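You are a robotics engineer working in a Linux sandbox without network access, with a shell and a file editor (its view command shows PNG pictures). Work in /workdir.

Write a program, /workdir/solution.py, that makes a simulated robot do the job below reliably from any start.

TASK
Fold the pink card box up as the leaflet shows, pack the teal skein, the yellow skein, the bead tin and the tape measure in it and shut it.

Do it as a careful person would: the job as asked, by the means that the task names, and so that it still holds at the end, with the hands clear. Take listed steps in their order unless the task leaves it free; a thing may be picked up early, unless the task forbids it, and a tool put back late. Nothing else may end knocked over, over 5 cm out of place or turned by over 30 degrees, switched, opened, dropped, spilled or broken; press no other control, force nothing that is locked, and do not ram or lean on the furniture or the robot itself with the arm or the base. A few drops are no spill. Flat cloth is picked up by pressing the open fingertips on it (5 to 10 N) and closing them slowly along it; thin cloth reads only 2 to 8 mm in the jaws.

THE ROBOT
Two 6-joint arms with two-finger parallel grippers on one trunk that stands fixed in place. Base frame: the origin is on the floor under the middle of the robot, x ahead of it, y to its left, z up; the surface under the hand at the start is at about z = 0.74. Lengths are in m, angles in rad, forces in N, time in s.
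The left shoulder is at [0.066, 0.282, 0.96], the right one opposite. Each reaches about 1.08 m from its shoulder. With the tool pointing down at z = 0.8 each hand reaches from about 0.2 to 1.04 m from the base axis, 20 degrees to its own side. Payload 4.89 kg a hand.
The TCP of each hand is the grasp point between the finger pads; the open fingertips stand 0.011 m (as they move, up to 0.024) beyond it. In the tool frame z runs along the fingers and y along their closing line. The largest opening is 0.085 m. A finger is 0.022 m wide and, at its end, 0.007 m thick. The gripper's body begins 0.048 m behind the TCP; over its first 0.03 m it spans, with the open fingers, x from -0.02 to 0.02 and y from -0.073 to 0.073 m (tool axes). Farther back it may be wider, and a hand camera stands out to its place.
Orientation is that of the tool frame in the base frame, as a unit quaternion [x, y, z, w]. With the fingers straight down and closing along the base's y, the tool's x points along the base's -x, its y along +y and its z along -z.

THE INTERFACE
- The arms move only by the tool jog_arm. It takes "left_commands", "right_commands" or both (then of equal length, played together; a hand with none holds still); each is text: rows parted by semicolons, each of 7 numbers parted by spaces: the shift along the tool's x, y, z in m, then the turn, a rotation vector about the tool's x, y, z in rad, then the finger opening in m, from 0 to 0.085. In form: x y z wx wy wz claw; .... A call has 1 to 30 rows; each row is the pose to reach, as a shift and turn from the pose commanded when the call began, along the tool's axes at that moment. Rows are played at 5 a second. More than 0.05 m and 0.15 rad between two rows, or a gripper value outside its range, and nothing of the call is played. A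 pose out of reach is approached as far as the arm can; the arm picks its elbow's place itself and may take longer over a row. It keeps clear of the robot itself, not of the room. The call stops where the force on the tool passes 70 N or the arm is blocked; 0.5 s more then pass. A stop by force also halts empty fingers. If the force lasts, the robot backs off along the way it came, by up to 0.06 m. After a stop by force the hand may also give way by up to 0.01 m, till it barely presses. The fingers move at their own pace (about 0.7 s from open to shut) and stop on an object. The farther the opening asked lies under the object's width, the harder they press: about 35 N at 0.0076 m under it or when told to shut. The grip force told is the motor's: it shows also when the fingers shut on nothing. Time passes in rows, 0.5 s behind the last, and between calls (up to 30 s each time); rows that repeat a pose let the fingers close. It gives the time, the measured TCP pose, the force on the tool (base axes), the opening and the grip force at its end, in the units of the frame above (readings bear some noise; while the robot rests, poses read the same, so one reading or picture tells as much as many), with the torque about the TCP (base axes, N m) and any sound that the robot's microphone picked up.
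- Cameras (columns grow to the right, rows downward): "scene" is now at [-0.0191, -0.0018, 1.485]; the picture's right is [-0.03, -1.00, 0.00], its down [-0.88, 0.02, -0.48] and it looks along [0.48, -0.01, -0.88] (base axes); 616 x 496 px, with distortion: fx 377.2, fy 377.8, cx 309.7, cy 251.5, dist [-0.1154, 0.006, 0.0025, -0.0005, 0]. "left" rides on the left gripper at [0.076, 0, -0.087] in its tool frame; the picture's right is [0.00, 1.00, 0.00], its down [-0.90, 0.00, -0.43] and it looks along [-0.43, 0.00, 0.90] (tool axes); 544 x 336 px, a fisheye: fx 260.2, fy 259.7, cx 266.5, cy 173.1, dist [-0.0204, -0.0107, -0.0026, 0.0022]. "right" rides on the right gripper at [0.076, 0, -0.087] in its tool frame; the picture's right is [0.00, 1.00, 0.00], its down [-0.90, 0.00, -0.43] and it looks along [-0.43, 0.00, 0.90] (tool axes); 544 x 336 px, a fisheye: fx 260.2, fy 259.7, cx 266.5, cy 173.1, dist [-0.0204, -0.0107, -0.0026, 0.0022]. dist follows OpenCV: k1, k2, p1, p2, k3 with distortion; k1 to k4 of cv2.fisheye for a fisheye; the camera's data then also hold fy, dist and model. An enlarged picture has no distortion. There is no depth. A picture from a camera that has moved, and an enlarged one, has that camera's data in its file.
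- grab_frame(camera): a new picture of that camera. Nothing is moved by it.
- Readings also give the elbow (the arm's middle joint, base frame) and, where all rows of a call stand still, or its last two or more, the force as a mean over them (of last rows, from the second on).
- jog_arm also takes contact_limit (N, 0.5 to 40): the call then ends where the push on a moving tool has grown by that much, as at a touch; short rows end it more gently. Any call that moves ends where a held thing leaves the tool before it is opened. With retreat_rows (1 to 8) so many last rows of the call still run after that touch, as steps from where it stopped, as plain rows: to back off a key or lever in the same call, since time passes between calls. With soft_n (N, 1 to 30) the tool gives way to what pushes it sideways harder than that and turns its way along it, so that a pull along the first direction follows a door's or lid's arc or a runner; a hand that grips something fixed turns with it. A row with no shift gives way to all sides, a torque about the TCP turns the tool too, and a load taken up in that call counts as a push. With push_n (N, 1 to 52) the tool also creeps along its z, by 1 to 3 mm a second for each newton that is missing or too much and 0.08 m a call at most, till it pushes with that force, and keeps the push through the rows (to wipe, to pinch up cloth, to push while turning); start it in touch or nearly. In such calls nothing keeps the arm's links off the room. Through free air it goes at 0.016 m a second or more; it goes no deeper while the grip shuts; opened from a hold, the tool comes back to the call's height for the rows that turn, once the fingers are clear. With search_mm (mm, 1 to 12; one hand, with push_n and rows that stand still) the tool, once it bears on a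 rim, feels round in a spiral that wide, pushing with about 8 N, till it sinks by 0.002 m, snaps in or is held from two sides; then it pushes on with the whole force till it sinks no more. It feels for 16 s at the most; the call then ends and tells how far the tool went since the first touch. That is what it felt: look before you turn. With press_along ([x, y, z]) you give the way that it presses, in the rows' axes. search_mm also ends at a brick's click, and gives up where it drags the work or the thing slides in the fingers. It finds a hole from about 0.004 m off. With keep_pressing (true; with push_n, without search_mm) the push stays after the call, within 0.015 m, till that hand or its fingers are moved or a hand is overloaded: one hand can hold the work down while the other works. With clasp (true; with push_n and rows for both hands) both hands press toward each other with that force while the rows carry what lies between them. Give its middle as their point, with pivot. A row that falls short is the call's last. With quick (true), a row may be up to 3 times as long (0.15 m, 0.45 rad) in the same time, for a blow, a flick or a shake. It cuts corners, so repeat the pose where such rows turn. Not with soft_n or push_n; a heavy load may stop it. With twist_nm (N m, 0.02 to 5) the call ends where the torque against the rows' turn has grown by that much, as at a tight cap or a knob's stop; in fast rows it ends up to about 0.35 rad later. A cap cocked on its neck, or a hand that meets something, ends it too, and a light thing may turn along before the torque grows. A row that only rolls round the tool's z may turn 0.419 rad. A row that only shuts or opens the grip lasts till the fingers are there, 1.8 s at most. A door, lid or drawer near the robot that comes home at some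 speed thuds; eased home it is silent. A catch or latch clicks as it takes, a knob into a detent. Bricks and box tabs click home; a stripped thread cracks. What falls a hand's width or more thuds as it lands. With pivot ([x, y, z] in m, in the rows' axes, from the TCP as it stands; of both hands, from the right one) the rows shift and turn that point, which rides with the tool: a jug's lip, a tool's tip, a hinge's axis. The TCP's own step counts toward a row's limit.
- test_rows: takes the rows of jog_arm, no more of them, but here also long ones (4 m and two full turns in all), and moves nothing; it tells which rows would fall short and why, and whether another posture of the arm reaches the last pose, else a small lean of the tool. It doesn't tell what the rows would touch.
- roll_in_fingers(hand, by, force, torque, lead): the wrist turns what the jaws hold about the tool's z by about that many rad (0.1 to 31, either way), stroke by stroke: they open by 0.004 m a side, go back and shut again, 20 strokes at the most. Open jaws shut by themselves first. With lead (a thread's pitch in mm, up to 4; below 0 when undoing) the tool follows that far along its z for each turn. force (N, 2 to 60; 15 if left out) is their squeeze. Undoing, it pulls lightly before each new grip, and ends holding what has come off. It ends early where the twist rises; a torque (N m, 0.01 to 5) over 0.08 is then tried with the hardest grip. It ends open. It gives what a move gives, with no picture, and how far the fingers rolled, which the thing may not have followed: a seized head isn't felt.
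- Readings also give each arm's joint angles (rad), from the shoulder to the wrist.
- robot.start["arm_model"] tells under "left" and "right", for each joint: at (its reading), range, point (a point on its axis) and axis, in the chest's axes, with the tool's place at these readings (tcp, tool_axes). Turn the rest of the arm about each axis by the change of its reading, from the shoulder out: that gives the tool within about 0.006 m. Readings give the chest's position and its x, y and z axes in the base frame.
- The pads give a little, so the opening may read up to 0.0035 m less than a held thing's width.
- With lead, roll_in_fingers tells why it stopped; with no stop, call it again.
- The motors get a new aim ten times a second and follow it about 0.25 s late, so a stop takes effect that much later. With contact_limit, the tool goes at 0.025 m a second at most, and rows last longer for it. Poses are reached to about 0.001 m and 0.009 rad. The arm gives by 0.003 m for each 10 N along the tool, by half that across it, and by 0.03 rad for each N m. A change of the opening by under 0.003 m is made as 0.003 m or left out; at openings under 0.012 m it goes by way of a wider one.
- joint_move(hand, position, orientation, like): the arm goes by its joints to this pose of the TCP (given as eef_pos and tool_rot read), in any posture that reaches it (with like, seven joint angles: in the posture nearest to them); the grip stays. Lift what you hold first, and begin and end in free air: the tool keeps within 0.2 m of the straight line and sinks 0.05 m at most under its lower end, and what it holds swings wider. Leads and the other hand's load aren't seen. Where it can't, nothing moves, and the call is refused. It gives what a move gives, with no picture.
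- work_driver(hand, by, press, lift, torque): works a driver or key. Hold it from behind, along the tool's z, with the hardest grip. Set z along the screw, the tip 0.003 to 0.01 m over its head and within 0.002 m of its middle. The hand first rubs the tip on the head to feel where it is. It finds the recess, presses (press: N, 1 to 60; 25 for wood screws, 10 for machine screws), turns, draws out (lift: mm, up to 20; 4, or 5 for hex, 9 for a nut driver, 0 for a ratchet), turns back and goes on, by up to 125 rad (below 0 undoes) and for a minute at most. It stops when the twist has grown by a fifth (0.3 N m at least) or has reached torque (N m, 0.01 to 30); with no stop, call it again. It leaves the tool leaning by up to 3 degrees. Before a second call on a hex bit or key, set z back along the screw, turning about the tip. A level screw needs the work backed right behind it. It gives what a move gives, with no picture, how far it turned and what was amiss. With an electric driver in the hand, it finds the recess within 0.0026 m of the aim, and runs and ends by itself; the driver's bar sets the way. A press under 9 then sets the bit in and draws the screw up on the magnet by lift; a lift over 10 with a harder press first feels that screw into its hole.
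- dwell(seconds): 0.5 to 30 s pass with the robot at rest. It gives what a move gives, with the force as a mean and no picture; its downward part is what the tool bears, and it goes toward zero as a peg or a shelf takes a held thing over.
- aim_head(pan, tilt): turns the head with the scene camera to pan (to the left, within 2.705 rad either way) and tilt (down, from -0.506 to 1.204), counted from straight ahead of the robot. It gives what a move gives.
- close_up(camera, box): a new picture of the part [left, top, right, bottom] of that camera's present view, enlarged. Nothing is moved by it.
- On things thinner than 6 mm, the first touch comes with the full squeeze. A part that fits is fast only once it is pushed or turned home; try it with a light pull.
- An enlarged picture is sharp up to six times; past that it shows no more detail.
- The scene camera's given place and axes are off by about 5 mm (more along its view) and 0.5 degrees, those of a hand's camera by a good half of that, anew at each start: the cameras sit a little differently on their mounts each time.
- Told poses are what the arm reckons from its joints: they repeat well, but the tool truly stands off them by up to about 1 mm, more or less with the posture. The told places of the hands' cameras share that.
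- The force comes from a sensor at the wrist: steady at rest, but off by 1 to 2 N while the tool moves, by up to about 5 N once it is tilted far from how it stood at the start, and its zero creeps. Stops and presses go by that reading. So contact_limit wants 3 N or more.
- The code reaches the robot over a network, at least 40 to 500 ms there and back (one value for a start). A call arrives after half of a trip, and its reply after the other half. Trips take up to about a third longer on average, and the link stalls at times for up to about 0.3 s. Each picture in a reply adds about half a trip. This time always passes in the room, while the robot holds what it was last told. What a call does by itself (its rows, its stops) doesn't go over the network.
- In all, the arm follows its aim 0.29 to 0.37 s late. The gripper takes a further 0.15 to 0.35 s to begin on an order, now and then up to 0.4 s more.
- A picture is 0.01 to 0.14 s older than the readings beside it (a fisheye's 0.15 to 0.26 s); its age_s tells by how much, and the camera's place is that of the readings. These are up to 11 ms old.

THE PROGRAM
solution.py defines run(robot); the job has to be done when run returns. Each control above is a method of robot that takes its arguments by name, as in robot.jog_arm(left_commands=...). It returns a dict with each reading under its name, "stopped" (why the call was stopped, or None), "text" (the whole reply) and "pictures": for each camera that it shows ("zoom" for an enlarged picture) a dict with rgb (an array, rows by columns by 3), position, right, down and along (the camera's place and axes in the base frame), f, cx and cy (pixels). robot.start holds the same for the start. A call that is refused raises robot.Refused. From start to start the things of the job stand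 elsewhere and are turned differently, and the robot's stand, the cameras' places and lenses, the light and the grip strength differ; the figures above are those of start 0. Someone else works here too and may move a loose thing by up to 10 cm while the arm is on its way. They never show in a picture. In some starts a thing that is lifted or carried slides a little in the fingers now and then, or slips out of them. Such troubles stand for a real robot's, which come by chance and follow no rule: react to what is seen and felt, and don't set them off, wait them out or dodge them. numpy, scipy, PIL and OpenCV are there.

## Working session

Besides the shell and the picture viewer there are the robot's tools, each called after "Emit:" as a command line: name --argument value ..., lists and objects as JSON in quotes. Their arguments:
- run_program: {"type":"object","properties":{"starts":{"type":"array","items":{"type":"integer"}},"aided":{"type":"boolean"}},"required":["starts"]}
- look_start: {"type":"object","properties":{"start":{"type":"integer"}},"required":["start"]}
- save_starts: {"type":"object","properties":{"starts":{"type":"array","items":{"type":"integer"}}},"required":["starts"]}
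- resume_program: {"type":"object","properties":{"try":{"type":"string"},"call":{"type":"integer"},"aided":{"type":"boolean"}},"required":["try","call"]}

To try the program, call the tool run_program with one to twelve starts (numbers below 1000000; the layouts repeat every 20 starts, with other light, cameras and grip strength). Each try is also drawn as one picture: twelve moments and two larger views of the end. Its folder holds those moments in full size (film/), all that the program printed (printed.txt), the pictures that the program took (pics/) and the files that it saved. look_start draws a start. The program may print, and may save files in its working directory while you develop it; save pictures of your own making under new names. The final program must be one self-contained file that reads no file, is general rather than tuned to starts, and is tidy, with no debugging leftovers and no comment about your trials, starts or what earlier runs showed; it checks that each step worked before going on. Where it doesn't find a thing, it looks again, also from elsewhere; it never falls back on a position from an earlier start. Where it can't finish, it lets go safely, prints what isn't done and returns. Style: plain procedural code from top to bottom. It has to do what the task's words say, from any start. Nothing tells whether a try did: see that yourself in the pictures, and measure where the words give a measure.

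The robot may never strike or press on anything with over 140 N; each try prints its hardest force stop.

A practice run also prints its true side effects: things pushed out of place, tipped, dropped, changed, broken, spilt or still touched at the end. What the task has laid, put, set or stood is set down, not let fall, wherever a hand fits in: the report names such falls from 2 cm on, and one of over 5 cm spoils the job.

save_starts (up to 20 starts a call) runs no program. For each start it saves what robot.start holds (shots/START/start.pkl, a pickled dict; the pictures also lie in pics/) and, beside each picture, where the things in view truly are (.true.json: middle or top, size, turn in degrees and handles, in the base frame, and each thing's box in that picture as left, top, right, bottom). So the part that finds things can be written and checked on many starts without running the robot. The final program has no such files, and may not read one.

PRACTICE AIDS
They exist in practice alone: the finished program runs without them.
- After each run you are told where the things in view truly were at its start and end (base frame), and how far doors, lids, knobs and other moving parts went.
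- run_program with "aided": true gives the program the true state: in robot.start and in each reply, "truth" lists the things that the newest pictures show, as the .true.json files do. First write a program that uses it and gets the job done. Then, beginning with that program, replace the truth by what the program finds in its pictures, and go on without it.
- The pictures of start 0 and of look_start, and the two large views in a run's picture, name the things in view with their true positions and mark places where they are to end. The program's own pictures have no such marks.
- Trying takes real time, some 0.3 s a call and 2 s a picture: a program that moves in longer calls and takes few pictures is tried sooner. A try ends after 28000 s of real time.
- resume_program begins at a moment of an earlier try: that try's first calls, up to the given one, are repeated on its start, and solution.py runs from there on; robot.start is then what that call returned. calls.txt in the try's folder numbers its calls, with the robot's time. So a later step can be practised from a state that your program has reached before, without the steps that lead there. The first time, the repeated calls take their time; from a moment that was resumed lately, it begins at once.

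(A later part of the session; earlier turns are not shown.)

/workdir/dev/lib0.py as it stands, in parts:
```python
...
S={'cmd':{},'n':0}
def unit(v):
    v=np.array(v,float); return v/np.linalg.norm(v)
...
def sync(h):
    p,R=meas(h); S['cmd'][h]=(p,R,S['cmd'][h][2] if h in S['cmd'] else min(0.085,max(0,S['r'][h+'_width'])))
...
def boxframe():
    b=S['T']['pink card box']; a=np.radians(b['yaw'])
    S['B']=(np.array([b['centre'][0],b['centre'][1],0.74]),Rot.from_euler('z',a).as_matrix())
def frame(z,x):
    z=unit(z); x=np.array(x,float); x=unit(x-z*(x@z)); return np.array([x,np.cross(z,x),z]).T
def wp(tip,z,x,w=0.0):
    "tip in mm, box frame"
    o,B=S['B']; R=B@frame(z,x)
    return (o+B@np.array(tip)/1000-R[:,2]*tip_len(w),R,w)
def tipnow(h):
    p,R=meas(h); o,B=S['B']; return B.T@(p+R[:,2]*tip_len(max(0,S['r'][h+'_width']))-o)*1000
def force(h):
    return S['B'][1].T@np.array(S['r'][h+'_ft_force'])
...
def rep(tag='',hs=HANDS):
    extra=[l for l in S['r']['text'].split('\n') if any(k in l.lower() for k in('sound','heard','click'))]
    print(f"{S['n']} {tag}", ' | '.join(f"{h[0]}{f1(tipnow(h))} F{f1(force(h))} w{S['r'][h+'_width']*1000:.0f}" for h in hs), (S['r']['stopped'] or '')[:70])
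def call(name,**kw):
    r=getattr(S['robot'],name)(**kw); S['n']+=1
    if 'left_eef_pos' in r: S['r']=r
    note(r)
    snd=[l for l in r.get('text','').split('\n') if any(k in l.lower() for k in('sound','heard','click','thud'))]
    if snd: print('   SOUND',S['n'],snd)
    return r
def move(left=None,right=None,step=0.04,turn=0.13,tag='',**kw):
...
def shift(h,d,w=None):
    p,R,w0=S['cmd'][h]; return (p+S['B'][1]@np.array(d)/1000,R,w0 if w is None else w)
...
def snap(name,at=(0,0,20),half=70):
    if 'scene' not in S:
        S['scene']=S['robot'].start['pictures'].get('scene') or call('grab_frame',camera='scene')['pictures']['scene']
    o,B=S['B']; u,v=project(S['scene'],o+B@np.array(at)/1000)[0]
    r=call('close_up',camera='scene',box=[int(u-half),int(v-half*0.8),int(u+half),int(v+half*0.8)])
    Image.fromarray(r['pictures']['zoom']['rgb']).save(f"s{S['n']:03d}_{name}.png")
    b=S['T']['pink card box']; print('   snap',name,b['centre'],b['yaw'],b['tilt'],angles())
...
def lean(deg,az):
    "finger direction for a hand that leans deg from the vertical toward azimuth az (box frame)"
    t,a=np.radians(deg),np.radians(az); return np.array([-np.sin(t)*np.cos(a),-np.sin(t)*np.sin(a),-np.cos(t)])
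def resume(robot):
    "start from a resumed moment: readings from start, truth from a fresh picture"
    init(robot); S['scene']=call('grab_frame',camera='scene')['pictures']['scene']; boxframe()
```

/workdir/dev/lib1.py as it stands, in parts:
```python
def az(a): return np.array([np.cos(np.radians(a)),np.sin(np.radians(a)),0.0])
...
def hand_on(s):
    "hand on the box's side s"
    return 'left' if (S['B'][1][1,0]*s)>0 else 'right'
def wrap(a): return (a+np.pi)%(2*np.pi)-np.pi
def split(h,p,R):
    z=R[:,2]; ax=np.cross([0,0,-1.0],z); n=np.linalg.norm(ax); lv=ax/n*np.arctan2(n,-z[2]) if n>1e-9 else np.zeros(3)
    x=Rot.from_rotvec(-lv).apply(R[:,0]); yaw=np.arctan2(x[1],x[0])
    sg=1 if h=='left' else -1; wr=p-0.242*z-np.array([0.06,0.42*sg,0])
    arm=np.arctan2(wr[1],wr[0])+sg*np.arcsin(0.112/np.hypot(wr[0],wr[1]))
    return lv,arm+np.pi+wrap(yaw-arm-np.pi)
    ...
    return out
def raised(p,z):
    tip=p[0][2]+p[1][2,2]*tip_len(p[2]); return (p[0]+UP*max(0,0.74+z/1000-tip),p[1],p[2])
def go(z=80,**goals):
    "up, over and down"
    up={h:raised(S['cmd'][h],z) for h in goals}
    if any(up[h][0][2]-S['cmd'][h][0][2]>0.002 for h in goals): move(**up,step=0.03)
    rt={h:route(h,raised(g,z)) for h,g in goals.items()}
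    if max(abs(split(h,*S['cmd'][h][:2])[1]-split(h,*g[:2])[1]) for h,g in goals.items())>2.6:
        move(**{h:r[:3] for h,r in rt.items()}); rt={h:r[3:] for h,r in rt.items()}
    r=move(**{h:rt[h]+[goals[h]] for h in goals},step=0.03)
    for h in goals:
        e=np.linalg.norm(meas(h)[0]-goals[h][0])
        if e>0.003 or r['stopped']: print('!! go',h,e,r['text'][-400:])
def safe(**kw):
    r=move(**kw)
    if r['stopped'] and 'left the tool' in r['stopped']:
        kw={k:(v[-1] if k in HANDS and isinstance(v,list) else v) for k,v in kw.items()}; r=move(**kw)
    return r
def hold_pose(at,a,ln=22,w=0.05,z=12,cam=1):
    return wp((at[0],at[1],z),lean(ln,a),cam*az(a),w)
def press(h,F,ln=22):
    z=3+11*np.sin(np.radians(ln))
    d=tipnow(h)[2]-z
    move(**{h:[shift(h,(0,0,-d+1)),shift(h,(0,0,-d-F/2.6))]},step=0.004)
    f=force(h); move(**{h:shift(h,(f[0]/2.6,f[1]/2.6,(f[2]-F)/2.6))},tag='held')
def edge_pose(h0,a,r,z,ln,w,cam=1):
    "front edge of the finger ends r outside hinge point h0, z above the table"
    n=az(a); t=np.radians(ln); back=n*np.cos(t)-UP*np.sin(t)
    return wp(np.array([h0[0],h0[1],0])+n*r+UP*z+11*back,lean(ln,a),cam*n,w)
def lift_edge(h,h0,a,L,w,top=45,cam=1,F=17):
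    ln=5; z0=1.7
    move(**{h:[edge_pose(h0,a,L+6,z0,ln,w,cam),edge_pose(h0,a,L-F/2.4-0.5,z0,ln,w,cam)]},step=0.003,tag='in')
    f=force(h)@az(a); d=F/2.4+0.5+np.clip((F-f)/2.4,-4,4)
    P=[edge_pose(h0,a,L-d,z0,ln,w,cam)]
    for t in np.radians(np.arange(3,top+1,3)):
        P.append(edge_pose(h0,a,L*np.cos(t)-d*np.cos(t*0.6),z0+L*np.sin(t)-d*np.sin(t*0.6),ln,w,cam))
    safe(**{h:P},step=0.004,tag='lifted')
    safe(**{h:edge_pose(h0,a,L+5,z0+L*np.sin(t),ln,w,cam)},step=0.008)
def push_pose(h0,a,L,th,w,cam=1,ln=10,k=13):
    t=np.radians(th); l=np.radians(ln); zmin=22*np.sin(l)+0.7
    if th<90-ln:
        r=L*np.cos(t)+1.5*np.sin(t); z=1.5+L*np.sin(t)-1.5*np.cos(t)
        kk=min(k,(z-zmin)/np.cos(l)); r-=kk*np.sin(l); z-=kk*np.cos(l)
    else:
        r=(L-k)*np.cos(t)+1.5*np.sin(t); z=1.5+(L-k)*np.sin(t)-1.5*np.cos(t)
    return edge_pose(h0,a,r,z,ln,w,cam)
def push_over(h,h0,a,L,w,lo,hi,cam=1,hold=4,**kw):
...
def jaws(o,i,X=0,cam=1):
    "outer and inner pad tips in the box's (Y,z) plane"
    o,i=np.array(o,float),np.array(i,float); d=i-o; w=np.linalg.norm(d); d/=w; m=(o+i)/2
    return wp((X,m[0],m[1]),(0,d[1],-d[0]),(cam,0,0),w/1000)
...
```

Emit:
resume_program --try "019_start6" --call 115 --aided true

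```text
start 6: the program ran to its end; ended at 258 s after 25 calls; force stops 0; side effects: kit box inner is still touched; picture: runs/022_start6/film.png
truly, at the start (base frame, m): pink card box middle [0.526, 0.064, 0.741], turned -97.0 degrees; skein middle [0.577, 0.389, 0.757], turned -176.0 degrees; pink card box inside top [0.528, 0.064, 0.743], turned -97.0 degrees; skein middle [0.576, 0.309, 0.757], turned 175.0 degrees; bead tin middle [0.589, -0.173, 0.756], turned -42.0 degrees; tape measure middle [0.527, -0.229, 0.754], turned -20.0 degrees; skein board middle [0.577, 0.349, 0.743], turned 179.0 degrees; notions board middle [0.557, -0.201, 0.743], turned -50.0 degrees; pink card box right back ear middle [0.598, -0.051, 0.741], turned to 0.0 degrees (shut 90.0, open 0.0); pink card box right lid wing middle [0.682, -0.05, 0.741], turned to 0.0 degrees (shut 90.0, open 0.0); pink card box right side middle [0.513, -0.041, 0.741], turned to -0.0 degrees (shut 90.0, open 0.0); pink card box left side middle [0.539, 0.169, 0.741], turned to -0.0 degrees (shut 90.0, open 0.0); pink card box left front ear middle [0.452, 0.18, 0.741], turned to -0.0 degrees (shut 90.0, open 0.0); pink card box left back ear middle [0.623, 0.159, 0.741], turned to 0.0 degrees (shut 90.0, open 0.0); pink card box right front ear middle [0.426, -0.03, 0.741], turned to -0.0 degrees (shut 90.0, open 0.0); pink card box back wall middle [0.611, 0.054, 0.741], turned to -0.0 degrees (shut 90.0, open 0.0)
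truly, at the end (base frame, m): pink card box middle [0.521, 0.065, 0.742], turned -97.0 degrees; skein middle [0.577, 0.389, 0.757], turned -176.0 degrees; pink card box inside top [0.523, 0.065, 0.743], turned -97.0 degrees; skein middle [0.576, 0.309, 0.757], turned 175.0 degrees; bead tin middle [0.589, -0.173, 0.756], turned -42.0 degrees; tape measure middle [0.527, -0.229, 0.754], turned -20.0 degrees; pink card box inner wall middle [0.476, 0.071, 0.773], turned to 90.5 degrees (shut 90.0, open 0.0); pink card box wall top middle [0.462, 0.073, 0.791], turned to 60.6 degrees (shut 90.0, open 0.0); pink card box front wall middle [0.459, 0.073, 0.766], turned to 87.8 degrees (shut 90.0, open 0.0); pink card box left front ear middle [0.47, 0.126, 0.767], turned to 89.4 degrees (shut 90.0, open 0.0); pink card box right front ear middle [0.457, 0.019, 0.767], turned to 89.4 degrees (shut 90.0, open 0.0); pink card box left side middle [0.531, 0.148, 0.766], turned to 87.3 degrees (shut 90.0, open 0.0); pink card box right side middle [0.512, -0.017, 0.766], turned to 87.3 degrees (shut 90.0, open 0.0); pink card box left back ear middle [0.591, 0.114, 0.767], turned to 80.2 degrees (shut 90.0, open 0.0); pink card box right back ear middle [0.577, 0.002, 0.767], turned to 80.2 degrees (shut 90.0, open 0.0); pink card box back wall middle [0.607, 0.055, 0.742], turned to -0.0 degrees (shut 90.0, open 0.0)
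truly, parts that move: pink card box right back ear turns from 90 (shut) to 0 (open) degrees: 0 at the start, 0 to 80.3 on the way, 80.2 at the end; pink card box right lid wing turns from 90 (shut) to 0 (open) degrees: 0 at the start, 0 to 0 on the way, 0 at the end; pink card box right side turns from 90 (shut) to 0 (open) degrees: -0 at the start, -0 to 88.9 on the way, 87.3 at the end; pink card box left side turns from 90 (shut) to 0 (open) degrees: -0 at the start, -0 to 88.9 on the way, 87.3 at the end; pink card box left front ear turns from 90 (shut) to 0 (open) degrees: -0 at the start, -0 to 95.1 on the way, 89.4 at the end; pink card box left back ear turns from 90 (shut) to 0 (open) degrees: 0 at the start, 0 to 80.2 on the way, 80.2 at the end; pink card box right front ear turns from 90 (shut) to 0 (open) degrees: -0 at the start, -0 to 96.2 on the way, 89.4 at the end; pink card box back wall turns from 90 (shut) to 0 (open) degrees: -0 at the start, -0 to 0.1 on the way, -0 at the end
5 top 52 l(-57.6 -56.5 61.5) F(0.1 -5.7 29.9) w0 | r(-0.0 -52.3 19.6) F(-0.4 0.1 -0.4) w19 
   grip 0.6
   snap r [0.526, 0.065, 0.742] -96.0 0 front 90.5 top 39.6 inner 120.8 sides 87.2 87.2 
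7  l(-58.0 -54.0 59.2) F(-0.8 -2.9 6.4) w0 stopped in row 4 (right hand): the held thing left the tool; the comma
8 top 46 l(-57.9 -55.0 57.4) F(0.5 -3.6 38.6) w0 | r(-0.0 -52.6 19.8) F(-0.3 -0.5 -0.6) w19 
   grip 0.3
   snap r [0.526, 0.065, 0.742] -96.0 0 front 89.5 top 83.5 inner 80.6 sides 88.9 88.9 f
10 w 15 l(-57.9 -55.5 57.2) F(0.0 -5.1 38.1) w0 | r(-0.2 -52.9 17.2) F(2.5 6.2 8.1) w19 
   grip 19.6
   snap r [0.526, 0.065, 0.741] -96.0 0 front 88.8 top 86.0 inner 77.9 sides 88.9 88.9 f
12 w 12 l(-58.0 -55.9 57.5) F(-0.1 -6.3 38.6) w0 | r(-0.2 -53.6 17.2) F(1.2 8.5 7.4) w18 
   grip 24.9
   snap r [0.526, 0.065, 0.741] -96.0 0 front 88.6 top 84.0 inner 81.3 sides 88.8 88.8 f
14 w 9 l(-58.0 -56.0 58.0) F(-0.0 -6.5 40.0) w0 | r(0.0 -54.6 17.4) F(1.8 7.3 9.7) w16 
   grip 42.5
   snap r [0.526, 0.065, 0.741] -97.0 0 front 88.8 top 78.3 inner 90.3 sides 88.4 88.4 f
16 w 6 l(-58.1 -55.8 58.0) F(-0.3 -6.8 40.9) w0 | r(0.0 -55.0 17.3) F(0.3 10.4 9.3) w16 
   grip 43.2
   snap r [0.526, 0.065, 0.741] -97.0 0 front 88.9 top 76.6 inner 93.2 sides 88.4 88.4 f
18 top 43 l(-58.1 -55.7 57.9) F(1.0 -8.7 47.7) w0 | r(0.0 -55.1 17.3) F(-0.0 10.7 9.1) w15 
   grip 42.6
   snap r [0.526, 0.065, 0.741] -97.0 0 front 88.9 top 76.4 inner 93.5 sides 88.4 88.4 f
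20 top 40 l(-58.2 -55.8 57.8) F(0.7 -7.5 55.8) w0 | r(-0.3 -55.1 17.3) F(-0.1 10.9 8.9) w15 
   grip 42.2
   snap r [0.526, 0.065, 0.741] -97.0 0 front 88.9 top 76.3 inner 93.6 sides 88.4 88.4 f
22 open l(-58.2 -55.6 57.7) F(0.9 -7.3 55.9) w0 | r(-0.3 -54.7 17.6) F(-1.0 -0.3 -0.4) w30 
   grip 0.0
   snap r [0.526, 0.065, 0.742] -97.0 0 front 88.9 top 77.5 inner 92.0 sides 88.4 88.4 f
24 off l(-57.7 -57.7 78.3) F(-0.9 -1.0 1.2) w0 | r(-0.3 -54.1 17.3) F(-0.5 -0.3 0.5) w30 
   grip 0.2
   snap r [0.522, 0.065, 0.742] -97.0 0 front 87.8 top 60.6 inner 90.5 sides 87.3 87.3 f
```

```bash
cd /workdir; cat > dev/e14.py <<'EOF'
def run(robot):
    resume(robot); S["cut"]=48
    W,H=hand_on(1),hand_on(-1)
    def st(t): rep(t); print('   grip',S['r'][W+'_grasp_force']); snap('r',(0,-55,40),50)
    S['cmd'][H]=wp((-58,-57,46),lean(35,180),(-1,0,0))
    call('dwell',seconds=2)
    safe(**{H:wp((-58,-57,60),lean(35,180),(-1,0,0))},step=0.004); st('eased')
    for w in (13,9):
        g=jaws((-63,14),(-63+w,14)); safe(**{W:[g]*6},step=0.004); st(f'w {w}')
    for z in (54,50,46,42,39,36):
        safe(**{H:wp((-58,-56,z),lean(35,180),(-1,0,0))},step=0.002); st(f'top {z}')
    safe(**{W:[shift(W,(0,0,0),0.03)]*4}); st('open')
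    safe(**{H:shift(H,(0,0,40))}); st('off')
EOF
dev/mk e14
```

```text
(no output)
```

Emit:
resume_program --try "022_start6" --call 124 --aided true

```text
start 6: the program ran to its end; ended at 266 s after 25 calls; force stops 0; side effects: none; picture: runs/023_start6/film.png
truly, at the start (base frame, m): pink card box middle [0.526, 0.064, 0.741], turned -97.0 degrees; skein middle [0.577, 0.389, 0.757], turned -176.0 degrees; pink card box inside top [0.528, 0.064, 0.743], turned -97.0 degrees; skein middle [0.576, 0.309, 0.757], turned 175.0 degrees; bead tin middle [0.589, -0.173, 0.756], turned -42.0 degrees; tape measure middle [0.527, -0.229, 0.754], turned -20.0 degrees; skein board middle [0.577, 0.349, 0.743], turned 179.0 degrees; notions board middle [0.557, -0.201, 0.743], turned -50.0 degrees; pink card box right back ear middle [0.598, -0.051, 0.741], turned to 0.0 degrees (shut 90.0, open 0.0); pink card box right lid wing middle [0.682, -0.05, 0.741], turned to 0.0 degrees (shut 90.0, open 0.0); pink card box right side middle [0.513, -0.041, 0.741], turned to -0.0 degrees (shut 90.0, open 0.0); pink card box left side middle [0.539, 0.169, 0.741], turned to -0.0 degrees (shut 90.0, open 0.0); pink card box left front ear middle [0.452, 0.18, 0.741], turned to -0.0 degrees (shut 90.0, open 0.0); pink card box left back ear middle [0.623, 0.159, 0.741], turned to 0.0 degrees (shut 90.0, open 0.0); pink card box right front ear middle [0.426, -0.03, 0.741], turned to -0.0 degrees (shut 90.0, open 0.0); pink card box back wall middle [0.611, 0.054, 0.741], turned to -0.0 degrees (shut 90.0, open 0.0)
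truly, at the end (base frame, m): pink card box middle [0.525, 0.065, 0.742], turned -96.0 degrees; skein middle [0.577, 0.389, 0.757], turned -176.0 degrees; pink card box inside top [0.527, 0.065, 0.743], turned -96.0 degrees; skein middle [0.576, 0.309, 0.757], turned 175.0 degrees; bead tin middle [0.589, -0.173, 0.756], turned -42.0 degrees; tape measure middle [0.527, -0.229, 0.754], turned -20.0 degrees; pink card box wall top middle [0.467, 0.072, 0.789], turned to 92.4 degrees (shut 90.0, open 0.0); pink card box inner wall middle [0.471, 0.071, 0.766], turned to 86.7 degrees (shut 90.0, open 0.0); pink card box front wall middle [0.464, 0.072, 0.766], turned to 89.4 degrees (shut 90.0, open 0.0); pink card box right front ear middle [0.461, 0.02, 0.766], turned to 89.6 degrees (shut 90.0, open 0.0); pink card box left side middle [0.534, 0.147, 0.766], turned to 89.7 degrees (shut 90.0, open 0.0); pink card box right side middle [0.516, -0.016, 0.766], turned to 89.7 degrees (shut 90.0, open 0.0); pink card box left back ear middle [0.594, 0.113, 0.766], turned to 80.2 degrees (shut 90.0, open 0.0); pink card box right back ear middle [0.582, 0.004, 0.766], turned to 80.2 degrees (shut 90.0, open 0.0); pink card box back wall middle [0.61, 0.056, 0.742], turned to -0.1 degrees (shut 90.0, open 0.0); pink card box lid middle [0.691, 0.047, 0.742], turned to 0.0 degrees (shut 90.0, open 0.0)
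truly, parts that move: pink card box right back ear turns from 90 (shut) to 0 (open) degrees: 0 at the start, 0 to 80.2 on the way, 80.2 at the end; pink card box right lid wing turns from 90 (shut) to 0 (open) degrees: 0 at the start, 0 to 0 on the way, 0 at the end; pink card box right side turns from 90 (shut) to 0 (open) degrees: -0 at the start, -0 to 89.7 on the way, 89.7 at the end; pink card box left side turns from 90 (shut) to 0 (open) degrees: -0 at the start, -0 to 89.7 on the way, 89.7 at the end; pink card box left front ear turns from 90 (shut) to 0 (open) degrees: -0 at the start, -0 to 90 on the way, 90 at the end; pink card box left back ear turns from 90 (shut) to 0 (open) degrees: 0 at the start, 0 to 80.2 on the way, 80.2 at the end; pink card box right front ear turns from 90 (shut) to 0 (open) degrees: -0 at the start, -0 to 91 on the way, 89.6 at the end; pink card box back wall turns from 90 (shut) to 0 (open) degrees: -0 at the start, -0.1 to 0.1 on the way, -0.1 at the end
3 eased l(-59.0 -56.0 59.4) F(-1.3 -0.5 3.6) w0 | r(-1.0 -52.4 19.7) F(0.1 -2.0 0.6) w19 
   grip 1.9
   snap r [0.527, 0.065, 0.742] -96.0 0 front 88.5 top 70.3 inner 91.9 sides 87.9 87.9 f
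5  r(-0.1 -56.0 14.2) F(-0.3 0.2 0.1) w14 stopped in row 7 (right hand): the held thing left the tool; the comma
6 w 13 l(-58.7 -56.3 59.5) F(-1.4 -1.0 2.3) w0 | r(-0.1 -56.0 14.2) F(-0.4 0.1 0.1) w14 
   grip 0.8
   snap r [0.526, 0.065, 0.742] -96.0 0 front 89.4 top 68.8 inner 104.5 sides 88.1 88.1 
8 w 9 l(-58.8 -56.3 59.4) F(-1.7 -0.8 1.9) w0 | r(0.4 -58.3 14.0) F(-0.1 -0.5 -0.4) w9 
   grip 6.2
   snap r [0.526, 0.065, 0.742] -96.0 0 front 90.0 top 69.4 inner 110.6 sides 88.3 88.3 
10 top 54 l(-58.8 -55.6 58.8) F(-1.0 -4.2 16.3) w0 | r(0.3 -58.2 14.0) F(-0.4 1.3 -0.2) w9 
   grip 5.9
   snap r [0.526, 0.065, 0.742] -96.0 0 front 90.5 top 70.1 inner 109.9 sides 88.4 88.4 
   SOUND 12 ['heard: click, click']
12 top 50 l(-59.0 -55.1 57.9) F(-0.3 -5.4 26.2) w0 | r(0.3 -58.2 14.0) F(-0.5 1.9 -0.2) w10 
   grip 7.3
   snap r [0.525, 0.065, 0.742] -96.0 0 front 90.5 top 79.4 inner 101.0 sides 88.8 88.8 
14 top 46 l(-59.1 -55.0 57.7) F(-0.1 -8.5 37.0) w0 | r(0.3 -58.2 14.0) F(-1.5 2.5 -0.3) w10 
   grip 7.0
   snap r [0.525, 0.065, 0.742] -96.0 0 front 90.5 top 80.0 inner 100.4 sides 88.8 88.8 
16 top 42 l(-59.0 -54.6 57.0) F(0.1 -7.6 47.2) w0 | r(0.3 -58.2 14.0) F(-1.4 2.7 -0.6) w10 
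   grip 6.9
   snap r [0.525, 0.065, 0.742] -96.0 0 front 90.5 top 85.4 inner 95.1 sides 89.0 89.0 f
18 top 39 l(-58.8 -54.8 56.5) F(0.5 -9.0 53.7) w0 | r(0.3 -58.2 14.0) F(-1.5 2.9 -0.5) w10 
   grip 7.0
   snap r [0.525, 0.065, 0.742] -96.0 0 front 90.5 top 90.1 inner 90.5 sides 89.2 89.2 f
20 top 36 l(-58.9 -54.5 56.0) F(0.5 -10.8 62.8) w0 | r(0.2 -58.3 14.0) F(-1.9 3.3 -0.3) w10 
   grip 7.2
   snap r [0.525, 0.065, 0.742] -96.0 0 front 90.5 top 93.5 inner 87.0 sides 89.6 89.6 f
22 open l(-58.9 -54.2 55.8) F(0.2 -9.9 62.1) w0 | r(-0.4 -58.8 15.0) F(-0.4 -0.4 -0.2) w30 
   grip 0.1
   snap r [0.525, 0.065, 0.742] -96.0 0 front 90.6 top 94.1 inner 86.5 sides 89.7 89.7 f
24 off l(-58.6 -55.8 75.1) F(-0.9 -1.1 1.5) w0 | r(-0.3 -57.8 14.2) F(-0.3 -0.8 -0.6) w30 
   grip 0.2
   snap r [0.525, 0.065, 0.742] -96.0 0 front 89.4 top 92.4 inner 86.7 sides 89.7 89.7 f
```

```bash
cd /workdir
cat > dev/lay.py <<'EOF'
import json,glob,numpy as np
for s in range(20):
    T={}
    for f in glob.glob(f'shots/{s}/pics/*.true.json'):
        d=json.load(open(f)); d=d if isinstance(d,list) else d.get('things',d)
        for t in d: T.setdefault(t['name']+str(t.get('centre') if t['name']=='skein' else ''),t)
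    g=lambda k:T.get(k,{})
    print(s,*[f"{k[:7]} {g(k).get('centre',['?'])[:2]} {g(k).get('yaw')}" for k in('pink card box','box leaflet','skein board','notions board')])
print(T['box leaflet'])
EOF
python3 dev/lay.py; python3 -c "
import pickle;d=pickle.load(open('shots/6/start.pkl','rb'));import pprint;print(d['arm_model'])"
```

```text
0 pink ca [0.408, 0.028] -86.0 box lea [0.786, 0.09] -83.0 skein b ['?'] None notions [0.409, -0.326] -178.0
1 pink ca [0.369, 0.051] -70.0 box lea [0.826, -0.038] -79.0 skein b [0.358, 0.416] -172.0 notions [0.365, -0.268] -155.0
2 pink ca [0.706, -0.011] -79.0 box lea ['?'] None skein b [0.694, 0.28] 97.0 notions [0.694, -0.311] -76.0
3 pink ca [0.356, -0.029] -104.0 box lea [0.805, 0.038] -80.0 skein b [0.331, 0.236] 50.0 notions [0.453, -0.271] 84.0
4 pink ca [0.493, -0.094] -114.0 box lea ['?'] None skein b [0.577, 0.17] 51.0 notions [0.492, -0.413] 150.0
5 pink ca [0.438, 0.074] 114.0 box lea [0.885, 0.176] -95.0 skein b [0.576, 0.324] -170.0 notions [0.446, -0.262] 151.0
6 pink ca [0.526, 0.064] -97.0 box lea ['?'] None skein b [0.577, 0.349] 179.0 notions [0.557, -0.201] -50.0
7 pink ca [0.604, 0.063] -132.0 box lea ['?'] None skein b [0.476, 0.327] 128.0 notions [0.576, -0.279] 122.0
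8 pink ca [0.573, -0.075] 73.0 box lea ['?'] None skein b [0.563, 0.263] -123.0 notions [0.429, -0.343] 110.0
9 pink ca [0.433, 0.076] -101.0 box lea ['?'] None skein b ['?'] None notions [0.389, -0.188] -66.0
10 pink ca [0.696, 0.009] -83.0 box lea ['?'] None skein b [0.769, 0.299] 121.0 notions [0.65, -0.337] 138.0
11 pink ca [0.572, -0.121] -113.0 box lea ['?'] None skein b [0.56, 0.189] 73.0 notions [0.59, -0.427] 95.0
12 pink ca [0.355, 0.087] -74.0 box lea ['?'] None skein b [0.423, 0.357] 83.0 notions [0.482, -0.205] -83.0
13 pink ca [0.472, -0.077] -76.0 box lea ['?'] None skein b [0.486, 0.205] -178.0 notions [0.4, -0.368] -49.0
14 pink ca [0.527, 0.11] 128.0 box lea [0.867, 0.066] -94.0 skein b [0.422, 0.367] -115.0 notions [0.463, -0.268] 97.0
15 pink ca [0.748, 0.062] -59.0 box lea ['?'] None skein b [0.618, 0.3] -107.0 notions [0.698, -0.274] -108.0
16 pink ca [0.465, -0.08] -20.0 box lea [0.802, -0.153] -87.0 skein b ['?'] None notions [0.442, -0.417] -69.0
17 pink ca [0.363, -0.061] -125.0 box lea [0.791, -0.082] -89.0 skein b [0.411, 0.278] 58.0 notions [0.434, -0.33] -111.0
18 pink ca [0.459, 0.089] -114.0 box lea [0.866, -0.003] -99.0 skein b [0.474, 0.354] -122.0 notions [0.453, -0.204] -118.0
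19 pink ca [0.423, 0.029] -75.0 box lea ['?'] None skein b [0.349, 0.285] 91.0 notions [0.427, -0.276] 17.0
{'left': {'at': [-0.16336, 0.01815, 0.0, 1.82055, 1.8401, 1.57045, -0.16197], 'range': [[-2.96706, 2.96706], [-1.65806, 1.95477], [0.0, 0.0], [0.03491, 2.86234], [-1.15192, 4.76475], [-2.96706, 2.96706], [-3.05433, 3.05433]], 'point': [[0.06, 0.42, 0.0], [0.0824, 0.2838, 0.0], [0.0824, 0.2838, 0.0], [0.0687, 0.4143, 0.4249], [0.4417, 0.4758, 0.3212], [0.4624, 0.3505, 0.3212], [0.5612, 0.3668, 0.2213]], 'axis': [[0.0, 0.0, -1.0], [-0.1626, 0.9867, 0.0], [0.0, 0.0, 0.0], [-0.1626, 0.9867, 0.0], [0.1626, -0.9867, 0.0], [0.9867, 0.1626, 0.0015], [-0.0015, 0.0001, 1.0]], 'slides': [False, False, False, False, False, False, False], 'tcp': [0.5614, 0.3667, 0.0793], 'tool_axes': [[-1.0, -0.0014, -0.0015], [-0.0014, 1.0, -0.0002], [0.0015, -0.0001, -1.0]]}, 'right': {'at': [0.18483, 0.19757, 0.0, 1.5701, 1.76854, 1.57149, 0.18623], 'range': [[-2.96706, 2.96706], [-1.65806, 1.95477], [0.0, 0.0], [0.03491, 2.86234], [-1.15192, 4.76475], [-2.96706, 2.96706], [-3.05433, 3.05433]], 'point': [[0.06, -0.42, 0.0], [0.0346, -0.2844, 0.0], [0.0346, -0.2844, 0.0], [0.1407, -0.3978, 0.4167], [0.5186, -0.3272, 0.34], [0.4953, -0.2023, 0.34], [0.5937, -0.184, 0.2401]], 'axis': [[0.0, 0.0, 1.0], [-0.1837, 0.983, 0.0], [0.0, 0.0, 0.0], [-0.1837, 0.983, 0.0], [0.1837, -0.983, 0.0], [-0.983, -0.1837, -0.0008], [0.0009, -0.0006, -1.0]], 'slides': [False, False, False, False, False, False, False], 'tcp': [0.5938, -0.1841, 0.0981], 'tool_axes': [[-1.0, 0.0015, -0.0009], [0.0015, 1.0, -0.0006], [0.0009, -0.0006, -1.0]]}}Traceback (most recent call last):
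  File "/workdir/dev/lay.py", line 9, in <module>
    print(T['box leaflet'])
          ~^^^^^^^^^^^^^^^
KeyError: 'box leaflet'
```

```bash
cd /workdir; cat dev/top.py; python3 dev/top.py >/dev/null 2>&1; python3 -c "
from PIL import Image; print(Image.open('dev/top.png').size)"
```

```text
import pickle, numpy as np, json, cv2, sys
sys.path.insert(0,'dev'); from lib0 import project
from PIL import Image
ims=[]
for s in range(20):
    d=pickle.load(open(f'shots/{s}/start.pkl','rb')); pic=d['pictures']['scene']
    k=0.3; xs=np.arange(1.35,0.1,-1/k/1000); ys=np.arange(0.65,-0.65,-1/k/1000)
    gy,gx=np.meshgrid(ys,xs); P=np.c_[gx.ravel(),gy.ravel(),np.full(gx.size,0.74)]
    uv=project(pic,P).reshape(*gx.shape,2).astype('f4')
    im=cv2.remap(pic['rgb'],uv[...,0],uv[...,1],cv2.INTER_LINEAR)
    px=lambda x,y:(int((0.65-y)*1000*k),int((1.35-x)*1000*k))
    for y in(0.42,-0.42): cv2.circle(im,px(0.06,y),int(915*k),(255,255,0),1)
    for x in np.arange(0.2,1.3,0.1): cv2.putText(im,f'{x:.1f}',px(x,0.65),0,0.3,(255,255,255)); cv2.line(im,px(x,0.01),px(x,-0.01),(0,0,255))
    cv2.putText(im,str(s),(340,20),0,0.7,(255,0,0),2); ims.append(im)
Image.fromarray(np.vstack([np.hstack(ims[r*5:r*5+5]) for r in range(4)])).save('dev/top.png')
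(1950, 1500)
```

```bash
cd /workdir; cat > dev/e15.py <<'EOF'
def run(robot):
    resume(robot); S['peek']=0
    S['B']=(S['B'][0],Rot.from_euler('z',-96.5,degrees=True).as_matrix())
    for s in (1,-1):
        W,H=hand_on(s),hand_on(-s); a=90-90*s; h0=(77*s,180)
        go(z=90,**{H:hold_pose((-22*s,175),a+180,ln=22,w=0.0),W:edge_pose(h0,a,50,10,5,0.018)})
        press(H,32)
        lift_edge(W,h0,a,40.3,0.018)
        push_over(W,h0,a,40.3,0.018,16,140)
        snap('wing',(0,180,20),70)
        safe(**{H:shift(H,(0,0,20))})
    W,H=hand_on(1),hand_on(-1); h0=(0,222.4)
    go(z=90,**{H:hold_pose((-25,140),210,ln=22,w=0.0),W:edge_pose(h0,90,50,10,5,0.036,cam=-1)})
    press(H,32)
    lift_edge(W,h0,90,40.1,0.036,cam=-1)
    push_over(W,h0,90,40.1,0.036,16,105,cam=-1)
    snap('flap',(0,180,20),70)
EOF
dev/mk e15
```

```text
(no output)
```

Emit:
resume_program --try "023_start6" --call 149 --aided true

```text
start 6: the program ran to its end; ended at 356 s after 36 calls; force stops 0; side effects: kit box lid is still touched; picture: runs/024_start6/film.png
truly, at the start (base frame, m): pink card box middle [0.526, 0.064, 0.741], turned -97.0 degrees; skein middle [0.577, 0.389, 0.757], turned -176.0 degrees; pink card box inside top [0.528, 0.064, 0.743], turned -97.0 degrees; skein middle [0.576, 0.309, 0.757], turned 175.0 degrees; bead tin middle [0.589, -0.173, 0.756], turned -42.0 degrees; tape measure middle [0.527, -0.229, 0.754], turned -20.0 degrees; skein board middle [0.577, 0.349, 0.743], turned 179.0 degrees; notions board middle [0.557, -0.201, 0.743], turned -50.0 degrees; pink card box right back ear middle [0.598, -0.051, 0.741], turned to 0.0 degrees (shut 90.0, open 0.0); pink card box right lid wing middle [0.682, -0.05, 0.741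], turned to 0.0 degrees (shut 90.0, open 0.0); pink card box right side middle [0.513, -0.041, 0.741], turned to -0.0 degrees (shut 90.0, open 0.0); pink card box left side middle [0.539, 0.169, 0.741], turned to -0.0 degrees (shut 90.0, open 0.0); pink card box left front ear middle [0.452, 0.18, 0.741], turned to -0.0 degrees (shut 90.0, open 0.0); pink card box left back ear middle [0.623, 0.159, 0.741], turned to 0.0 degrees (shut 90.0, open 0.0); pink card box right front ear middle [0.426, -0.03, 0.741], turned to -0.0 degrees (shut 90.0, open 0.0); pink card box back wall middle [0.611, 0.054, 0.741], turned to -0.0 degrees (shut 90.0, open 0.0)
truly, at the end (base frame, m): pink card box middle [0.523, 0.065, 0.742], turned -96.0 degrees; skein middle [0.577, 0.389, 0.757], turned -176.0 degrees; pink card box inside top [0.524, 0.064, 0.743], turned -96.0 degrees; skein middle [0.576, 0.309, 0.757], turned 175.0 degrees; bead tin middle [0.589, -0.173, 0.756], turned -42.0 degrees; pink card box lid middle [0.688, 0.046, 0.741], turned to 0.1 degrees (shut 90.0, open 0.0); pink card box lid flap middle [0.763, 0.038, 0.741], turned to 0.0 degrees (shut 90.0, open 0.0); pink card box left lid wing middle [0.7, 0.126, 0.759], turned to 79.4 degrees (shut 90.0, open 0.0); pink card box back wall middle [0.608, 0.055, 0.741], turned to -0.1 degrees (shut 90.0, open 0.0); pink card box left back ear middle [0.591, 0.112, 0.766], turned to 80.2 degrees (shut 90.0, open 0.0); box leaflet middle [0.915, 0.048, 0.873], turned -81.0 degrees; pink card box right back ear middle [0.579, 0.003, 0.766], turned to 80.2 degrees (shut 90.0, open 0.0); pink card box right lid wing middle [0.68, -0.048, 0.742], turned to 0.1 degrees (shut 90.0, open 0.0); pink card box left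 side middle [0.532, 0.146, 0.766], turned to 89.7 degrees (shut 90.0, open 0.0); pink card box right side middle [0.514, -0.017, 0.766], turned to 89.7 degrees (shut 90.0, open 0.0); pink card box inner wall middle [0.468, 0.071, 0.766], turned to 86.8 degrees (shut 90.0, open 0.0)
truly, parts that move: pink card box right back ear turns from 90 (shut) to 0 (open) degrees: 0 at the start, 0 to 80.2 on the way, 80.2 at the end; pink card box right lid wing turns from 90 (shut) to 0 (open) degrees: 0 at the start, 0 to 0.1 on the way, 0.1 at the end; pink card box right side turns from 90 (shut) to 0 (open) degrees: -0 at the start, -0 to 89.7 on the way, 89.7 at the end; pink card box left side turns from 90 (shut) to 0 (open) degrees: -0 at the start, -0 to 89.7 on the way, 89.7 at the end; pink card box left front ear turns from 90 (shut) to 0 (open) degrees: -0 at the start, -0 to -0 on the way, -0 at the end; pink card box left back ear turns from 90 (shut) to 0 (open) degrees: 0 at the start, 0 to 80.2 on the way, 80.2 at the end; pink card box right front ear turns from 90 (shut) to 0 (open) degrees: -0 at the start, -0 to 90 on the way, 89.6 at the end; pink card box back wall turns from 90 (shut) to 0 (open) degrees: -0 at the start, -0.1 to -0 on the way, -0.1 at the end
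5 held l(-21.9 175.5 7.0) F(0.2 0.7 29.2) w0 
6 in r(121.0 179.0 3.0) F(0.0 -0.2 0.0) w18 
7 lifted r(106.4 178.7 26.6) F(-0.1 -0.2 -0.6) w18 
9 over 140 r(68.4 179.4 21.0) F(0.1 0.0 0.1) w18 
   snap wing [0.525, 0.065, 0.742] -96.0 0 front 89.4 top 92.4 inner 86.7 sides 89.7 89.7 fears ? 89.6 bears 80.2 80.2 back -0.0 lid 0.0 flap 0.1 wings 0.1 0.0
17 held r(22.2 174.6 6.6) F(-2.2 0.8 28.0) w0 
18 in l(-127.0 180.1 1.8) F(-17.8 0.5 1.4) w18 
19 lifted l(-114.7 180.5 29.8) F(-13.1 -1.8 7.9) w18 
21 over 140 l(-68.3 181.1 19.6) F(-2.1 0.1 3.7) w18 
   snap wing [0.524, 0.064, 0.742] -96.0 0 front 89.4 top 92.4 inner 86.7 sides 89.7 89.7 fears ? 89.6 bears 80.2 80.2 back -0.0 lid 0.0 flap 0.1 wings 79.4 0.1
29 held l(-24.4 140.2 7.1) F(0.4 -2.2 29.0) w0 
30 in r(0.9 265.9 3.5) F(-0.1 0.2 -0.5) w36 
31 lifted r(0.5 251.1 25.7) F(-0.2 0.1 -0.3) w36 
33 over 105 r(0.5 227.3 28.0) F(-0.4 -0.1 -0.7) w36 
   snap flap [0.523, 0.065, 0.742] -96.0 0 front 89.4 top 92.4 inner 86.7 sides 89.7 89.7 fears ? 89.6 bears 80.2 80.2 back -0.1 lid 0.1 flap 0.0 wings 79.4 0.1
```

```bash
cd /workdir; python3 - <<'EOF'
s=open('dev/lib1.py').read()
a=s.index('def split('); b=s.index('def raised(')
s=s[:a]+'''def wrist_zero(h,p,z):
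    sg=1 if h=='left' else -1; wr=p-0.242*z-np.array([0.06,0.42*sg,0])
    a=np.arctan2(wr[1],wr[0])+sg*np.arcsin(0.134/np.hypot(wr[0],wr[1]))
    return frame(z,np.cross([-np.sin(a),np.cos(a),0],z))
def split(h,p,R):
    x=wrist_zero(h,p,R[:,2]).T@R[:,0]; return R[:,2],np.arctan2(x[1],x[0])
def route(h,goal,n=6):
    a=S['cmd'][h]; l0,y0=split(h,a[0],a[1]); l1,y1=split(h,goal[0],goal[1]); out=[]
    if abs(y1)>2.92: print('!! J6',h,np.degrees(y1))
    for f in np.linspace(0,1,n+1)[1:]:
        p=a[0]+(goal[0]-a[0])*f; z=unit(l0+(l1-l0)*f)
        out.append((p,wrist_zero(h,p,z)@Rot.from_euler('z',y0+(y1-y0)*f).as_matrix(),a[2]+(goal[2]-a[2])*min(1,2*f)))
    return out
'''+s[b:]
s=s.replace('''        if e>0.003 or r['stopped']: print('!! go',h,e,r['text'][-400:])''','''        if e>0.004 or r['stopped']: print('!! go',h,e,r['stopped'])
        sync(h)''')
a=s.index('def lift_edge('); b=s.index('def push_pose(')
s=s[:a]+'''def lift_edge(h,h0,a,L,w,top=45,cam=1,F=17):
    ln=5
    move(**{h:edge_pose(h0,a,L+6,4.5,ln,w,cam)},step=0.01)
    move(**{h:edge_pose(h0,a,L+6,-3,ln,w,cam)},step=0.001,contact_limit=3,tag='touch')
    z0=tipnow(h)[2]+0.96-1.0
    move(**{h:[edge_pose(h0,a,L+6,z0,ln,w,cam),edge_pose(h0,a,L-F/2.4-0.5,z0,ln,w,cam)]},step=0.003,tag='in')
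    f=force(h)@az(a); d=F/2.4+0.5+np.clip((F-f)/2.4,-4,4)
    P=[edge_pose(h0,a,L-d,z0,ln,w,cam)]
    for t in np.radians(np.arange(3,top+1,3)):
        P.append(edge_pose(h0,a,L*np.cos(t)-d*np.cos(t*0.6),z0+1+L*np.sin(t)-d*np.sin(t*0.6),ln,w,cam))
    safe(**{h:P},step=0.004,tag='lifted')
    safe(**{h:edge_pose(h0,a,L+5,z0+L*np.sin(t),ln,w,cam)},step=0.008)
'''+s[b:]
open('dev/lib1.py','w').write(s)
EOF
cat >> dev/e15.py <<'EOF'
    safe(**{H:shift(H,(0,0,20))}); boxframe()
    h0=(0,61.5)
    go(z=90,**{H:hold_pose((0,-15),270,ln=15,w=0.0),W:edge_pose(h0,90,185,10,5,0.036,cam=-1)})
    press(H,25,15)
    lift_edge(W,h0,90,162,0.036,cam=-1,top=21,F=11)
    snap('lid',(0,150,20),70)
    push_over(W,h0,90,162,0.036,6,92,cam=-1,k=20)
    snap('lid',(0,100,60),70)
EOF
dev/mk e15
```

```text
(no output)
```

Emit:
resume_program --try "023_start6" --call 149 --aided true

```text
start 6: the program ran to its end; ended at 398 s after 58 calls; force stops 0; side effects: kit box is still touched; picture: runs/025_start6/film.png
truly, at the start (base frame, m): pink card box middle [0.526, 0.064, 0.741], turned -97.0 degrees; skein middle [0.577, 0.389, 0.757], turned -176.0 degrees; pink card box inside top [0.528, 0.064, 0.743], turned -97.0 degrees; skein middle [0.576, 0.309, 0.757], turned 175.0 degrees; bead tin middle [0.589, -0.173, 0.756], turned -42.0 degrees; tape measure middle [0.527, -0.229, 0.754], turned -20.0 degrees; skein board middle [0.577, 0.349, 0.743], turned 179.0 degrees; notions board middle [0.557, -0.201, 0.743], turned -50.0 degrees; pink card box right back ear middle [0.598, -0.051, 0.741], turned to 0.0 degrees (shut 90.0, open 0.0); pink card box right lid wing middle [0.682, -0.05, 0.741], turned to 0.0 degrees (shut 90.0, open 0.0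); pink card box right side middle [0.513, -0.041, 0.741], turned to -0.0 degrees (shut 90.0, open 0.0); pink card box left side middle [0.539, 0.169, 0.741], turned to -0.0 degrees (shut 90.0, open 0.0); pink card box left front ear middle [0.452, 0.18, 0.741], turned to -0.0 degrees (shut 90.0, open 0.0); pink card box left back ear middle [0.623, 0.159, 0.741], turned to 0.0 degrees (shut 90.0, open 0.0); pink card box right front ear middle [0.426, -0.03, 0.741], turned to -0.0 degrees (shut 90.0, open 0.0); pink card box back wall middle [0.611, 0.054, 0.741], turned to -0.0 degrees (shut 90.0, open 0.0)
truly, at the end (base frame, m): pink card box middle [0.512, 0.08, 0.741], turned -97.0 degrees; skein middle [0.577, 0.389, 0.757], turned -176.0 degrees; pink card box inside top [0.514, 0.08, 0.743], turned -97.0 degrees; skein middle [0.576, 0.309, 0.757], turned 175.0 degrees; bead tin middle [0.589, -0.173, 0.756], turned -42.0 degrees; tape measure middle [0.527, -0.229, 0.754], turned -20.0 degrees; pink card box inner wall middle [0.458, 0.088, 0.766], turned to 86.8 degrees (shut 90.0, open 0.0); pink card box front wall middle [0.451, 0.088, 0.766], turned to 89.4 degrees (shut 90.0, open 0.0); pink card box wall top middle [0.454, 0.088, 0.789], turned to 92.3 degrees (shut 90.0, open 0.0); pink card box left front ear middle [0.461, 0.14, 0.766], turned to 89.6 degrees (shut 90.0, open 0.0); pink card box right front ear middle [0.448, 0.036, 0.766], turned to 89.6 degrees (shut 90.0, open 0.0); pink card box left side middle [0.523, 0.161, 0.766], turned to 89.7 degrees (shut 90.0, open 0.0); pink card box right side middle [0.502, 0.0, 0.766], turned to 89.7 degrees (shut 90.0, open 0.0); pink card box left back ear middle [0.582, 0.127, 0.766], turned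 to 80.1 degrees (shut 90.0, open 0.0); pink card box right back ear middle [0.567, 0.018, 0.766], turned to 80.2 degrees (shut 90.0, open 0.0); pink card box back wall middle [0.597, 0.069, 0.741], turned to -0.0 degrees (shut 90.0, open 0.0)
truly, parts that move: pink card box right back ear turns from 90 (shut) to 0 (open) degrees: 0 at the start, 0 to 80.2 on the way, 80.2 at the end; pink card box right lid wing turns from 90 (shut) to 0 (open) degrees: 0 at the start, 0 to 0.4 on the way, 0.4 at the end; pink card box right side turns from 90 (shut) to 0 (open) degrees: -0 at the start, -0 to 89.7 on the way, 89.7 at the end; pink card box left side turns from 90 (shut) to 0 (open) degrees: -0 at the start, -0 to 89.7 on the way, 89.7 at the end; pink card box left front ear turns from 90 (shut) to 0 (open) degrees: -0 at the start, -0 to 89.6 on the way, 89.6 at the end; pink card box left back ear turns from 90 (shut) to 0 (open) degrees: 0 at the start, 0 to 80.2 on the way, 80.1 at the end; pink card box right front ear turns from 90 (shut) to 0 (open) degrees: -0 at the start, -0 to 89.6 on the way, 89.6 at the end; pink card box back wall turns from 90 (shut) to 0 (open) degrees: -0 at the start, -0.1 to -0 on the way, -0 at the end
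5 held l(-21.6 175.1 7.0) F(0.5 -1.1 29.6) w0 
7 touch r(134.7 180.0 1.1) F(0.0 -0.4 2.6) w18 stopped in row 6 (right hand): the force on the tool changed by as muc
8 in r(121.9 179.9 1.0) F(4.7 -0.2 3.1) w18 
9 lifted r(105.5 180.5 24.0) F(0.1 -0.2 -0.9) w18 
11 over 140 r(67.2 180.5 18.3) F(-0.4 -0.1 0.1) w18 
   snap wing [0.526, 0.074, 0.742] -96.0 0 front 89.4 top 92.4 inner 86.7 sides 89.7 89.7 fears ? 89.6 bears 80.2 80.2 back -0.0 lid 0.0 flap 0.1 wings 0.3 0.4
!! go left 0.013645910541696506 None
19 held r(21.2 175.4 6.6) F(-2.7 0.8 28.5) w0 
21 touch l(-134.2 179.2 3.3) F(-0.5 -0.5 2.4) w18 stopped in row 4 (left hand): the force on the tool changed by as much
22 in l(-122.2 180.2 4.1) F(-4.0 -0.3 5.3) w18 
23 lifted l(-105.6 180.2 25.8) F(-0.5 -0.3 0.0) w18 
25 over 140 l(-67.4 180.2 17.5) F(-0.5 -0.4 0.3) w18 
   snap wing [0.526, 0.074, 0.742] -96.0 0 front 89.4 top 92.4 inner 86.7 sides 89.7 89.7 fears ? 89.6 bears 80.2 80.2 back -0.0 lid 0.0 flap 0.1 wings -0.0 0.4
!! go right 0.01687272482116981 None
33 held l(-24.2 140.1 7.0) F(2.3 -2.4 30.9) w0 
35 touch r(-0.5 278.9 1.2) F(-0.3 -0.4 2.0) w36 stopped in row 6 (right hand): the force on the tool changed by as muc
36 in r(1.3 267.9 1.2) F(0.9 3.7 1.4) w36 
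37 lifted r(0.2 251.6 23.8) F(-0.3 -0.2 -0.7) w36 
39 over 105 r(0.5 228.0 25.7) F(-0.6 0.0 0.1) w36 
   snap flap [0.514, 0.08, 0.742] -97.0 0 front 89.4 top 92.4 inner 86.7 sides 89.7 89.7 fears ? 89.6 bears 80.1 80.2 back -0.0 lid 0.0 flap 0.7 wings 0.1 0.4
!! go left 0.012670909292627446 None
47 held l(-0.0 -11.7 5.8) F(1.1 1.5 22.5) w0 
49 touch r(0.4 240.2 4.1) F(-0.2 0.4 0.3) w36 stopped in row 3 (right hand): the force on the tool changed by as muc
50 in r(-0.0 230.8 4.0) F(-0.5 1.3 2.0) w36 
51 lifted r(-1.0 215.0 60.1) F(-0.5 -0.4 -0.7) w36 
   snap lid [0.514, 0.08, 0.741] -97.0 0 front 89.4 top 92.3 inner 86.8 sides 89.7 89.7 fears ? 89.6 bears 80.1 80.2 back 0.0 lid -0.0 flap 0.0 wings 0.1 0.4
55 over 92 r(0.2 69.7 141.3) F(-0.6 -0.2 -0.8) w36 
   snap lid [0.512, 0.08, 0.741] -97.0 0 front 89.4 top 92.3 inner 86.8 sides 89.7 89.7 fears ? 89.6 bears 80.1 80.2 back -0.0 lid 0.0 flap 0.0 wings 0.1 0.4
```

```bash
cd /workdir
python3 - <<'EOF'
s=open('dev/lib1.py').read()
s=s.replace('''    move(**{h:edge_pose(h0,a,L+6,4.5,ln,w,cam)},step=0.01)
    move(**{h:edge_pose(h0,a,L+6,-3,ln,w,cam)},step=0.001,contact_limit=3,tag='touch')
    z0=tipnow(h)[2]+0.96-1.0
''','''    move(**{h:[edge_pose(h0,a,L+6,4.5,ln,w,cam),edge_pose(h0,a,L+6,0,ln,w,cam)]},step=0.004,tag='seat')
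    z0=np.clip((force(h)[2]-3.5)/2.6,-3,3)
''')
s=s.replace("z0+1+L*np.sin(t)","z0+1.3+L*np.sin(t)")
s=s.replace('''    if r['stopped'] and 'left the tool' in r['stopped']:
''','''    if r['stopped'] and 'left the tool' in r['stopped']:
        rep('   after stop')
''')
open('dev/lib1.py','w').write(s)
EOF
dev/mk e15
```

```text
(no output)
```

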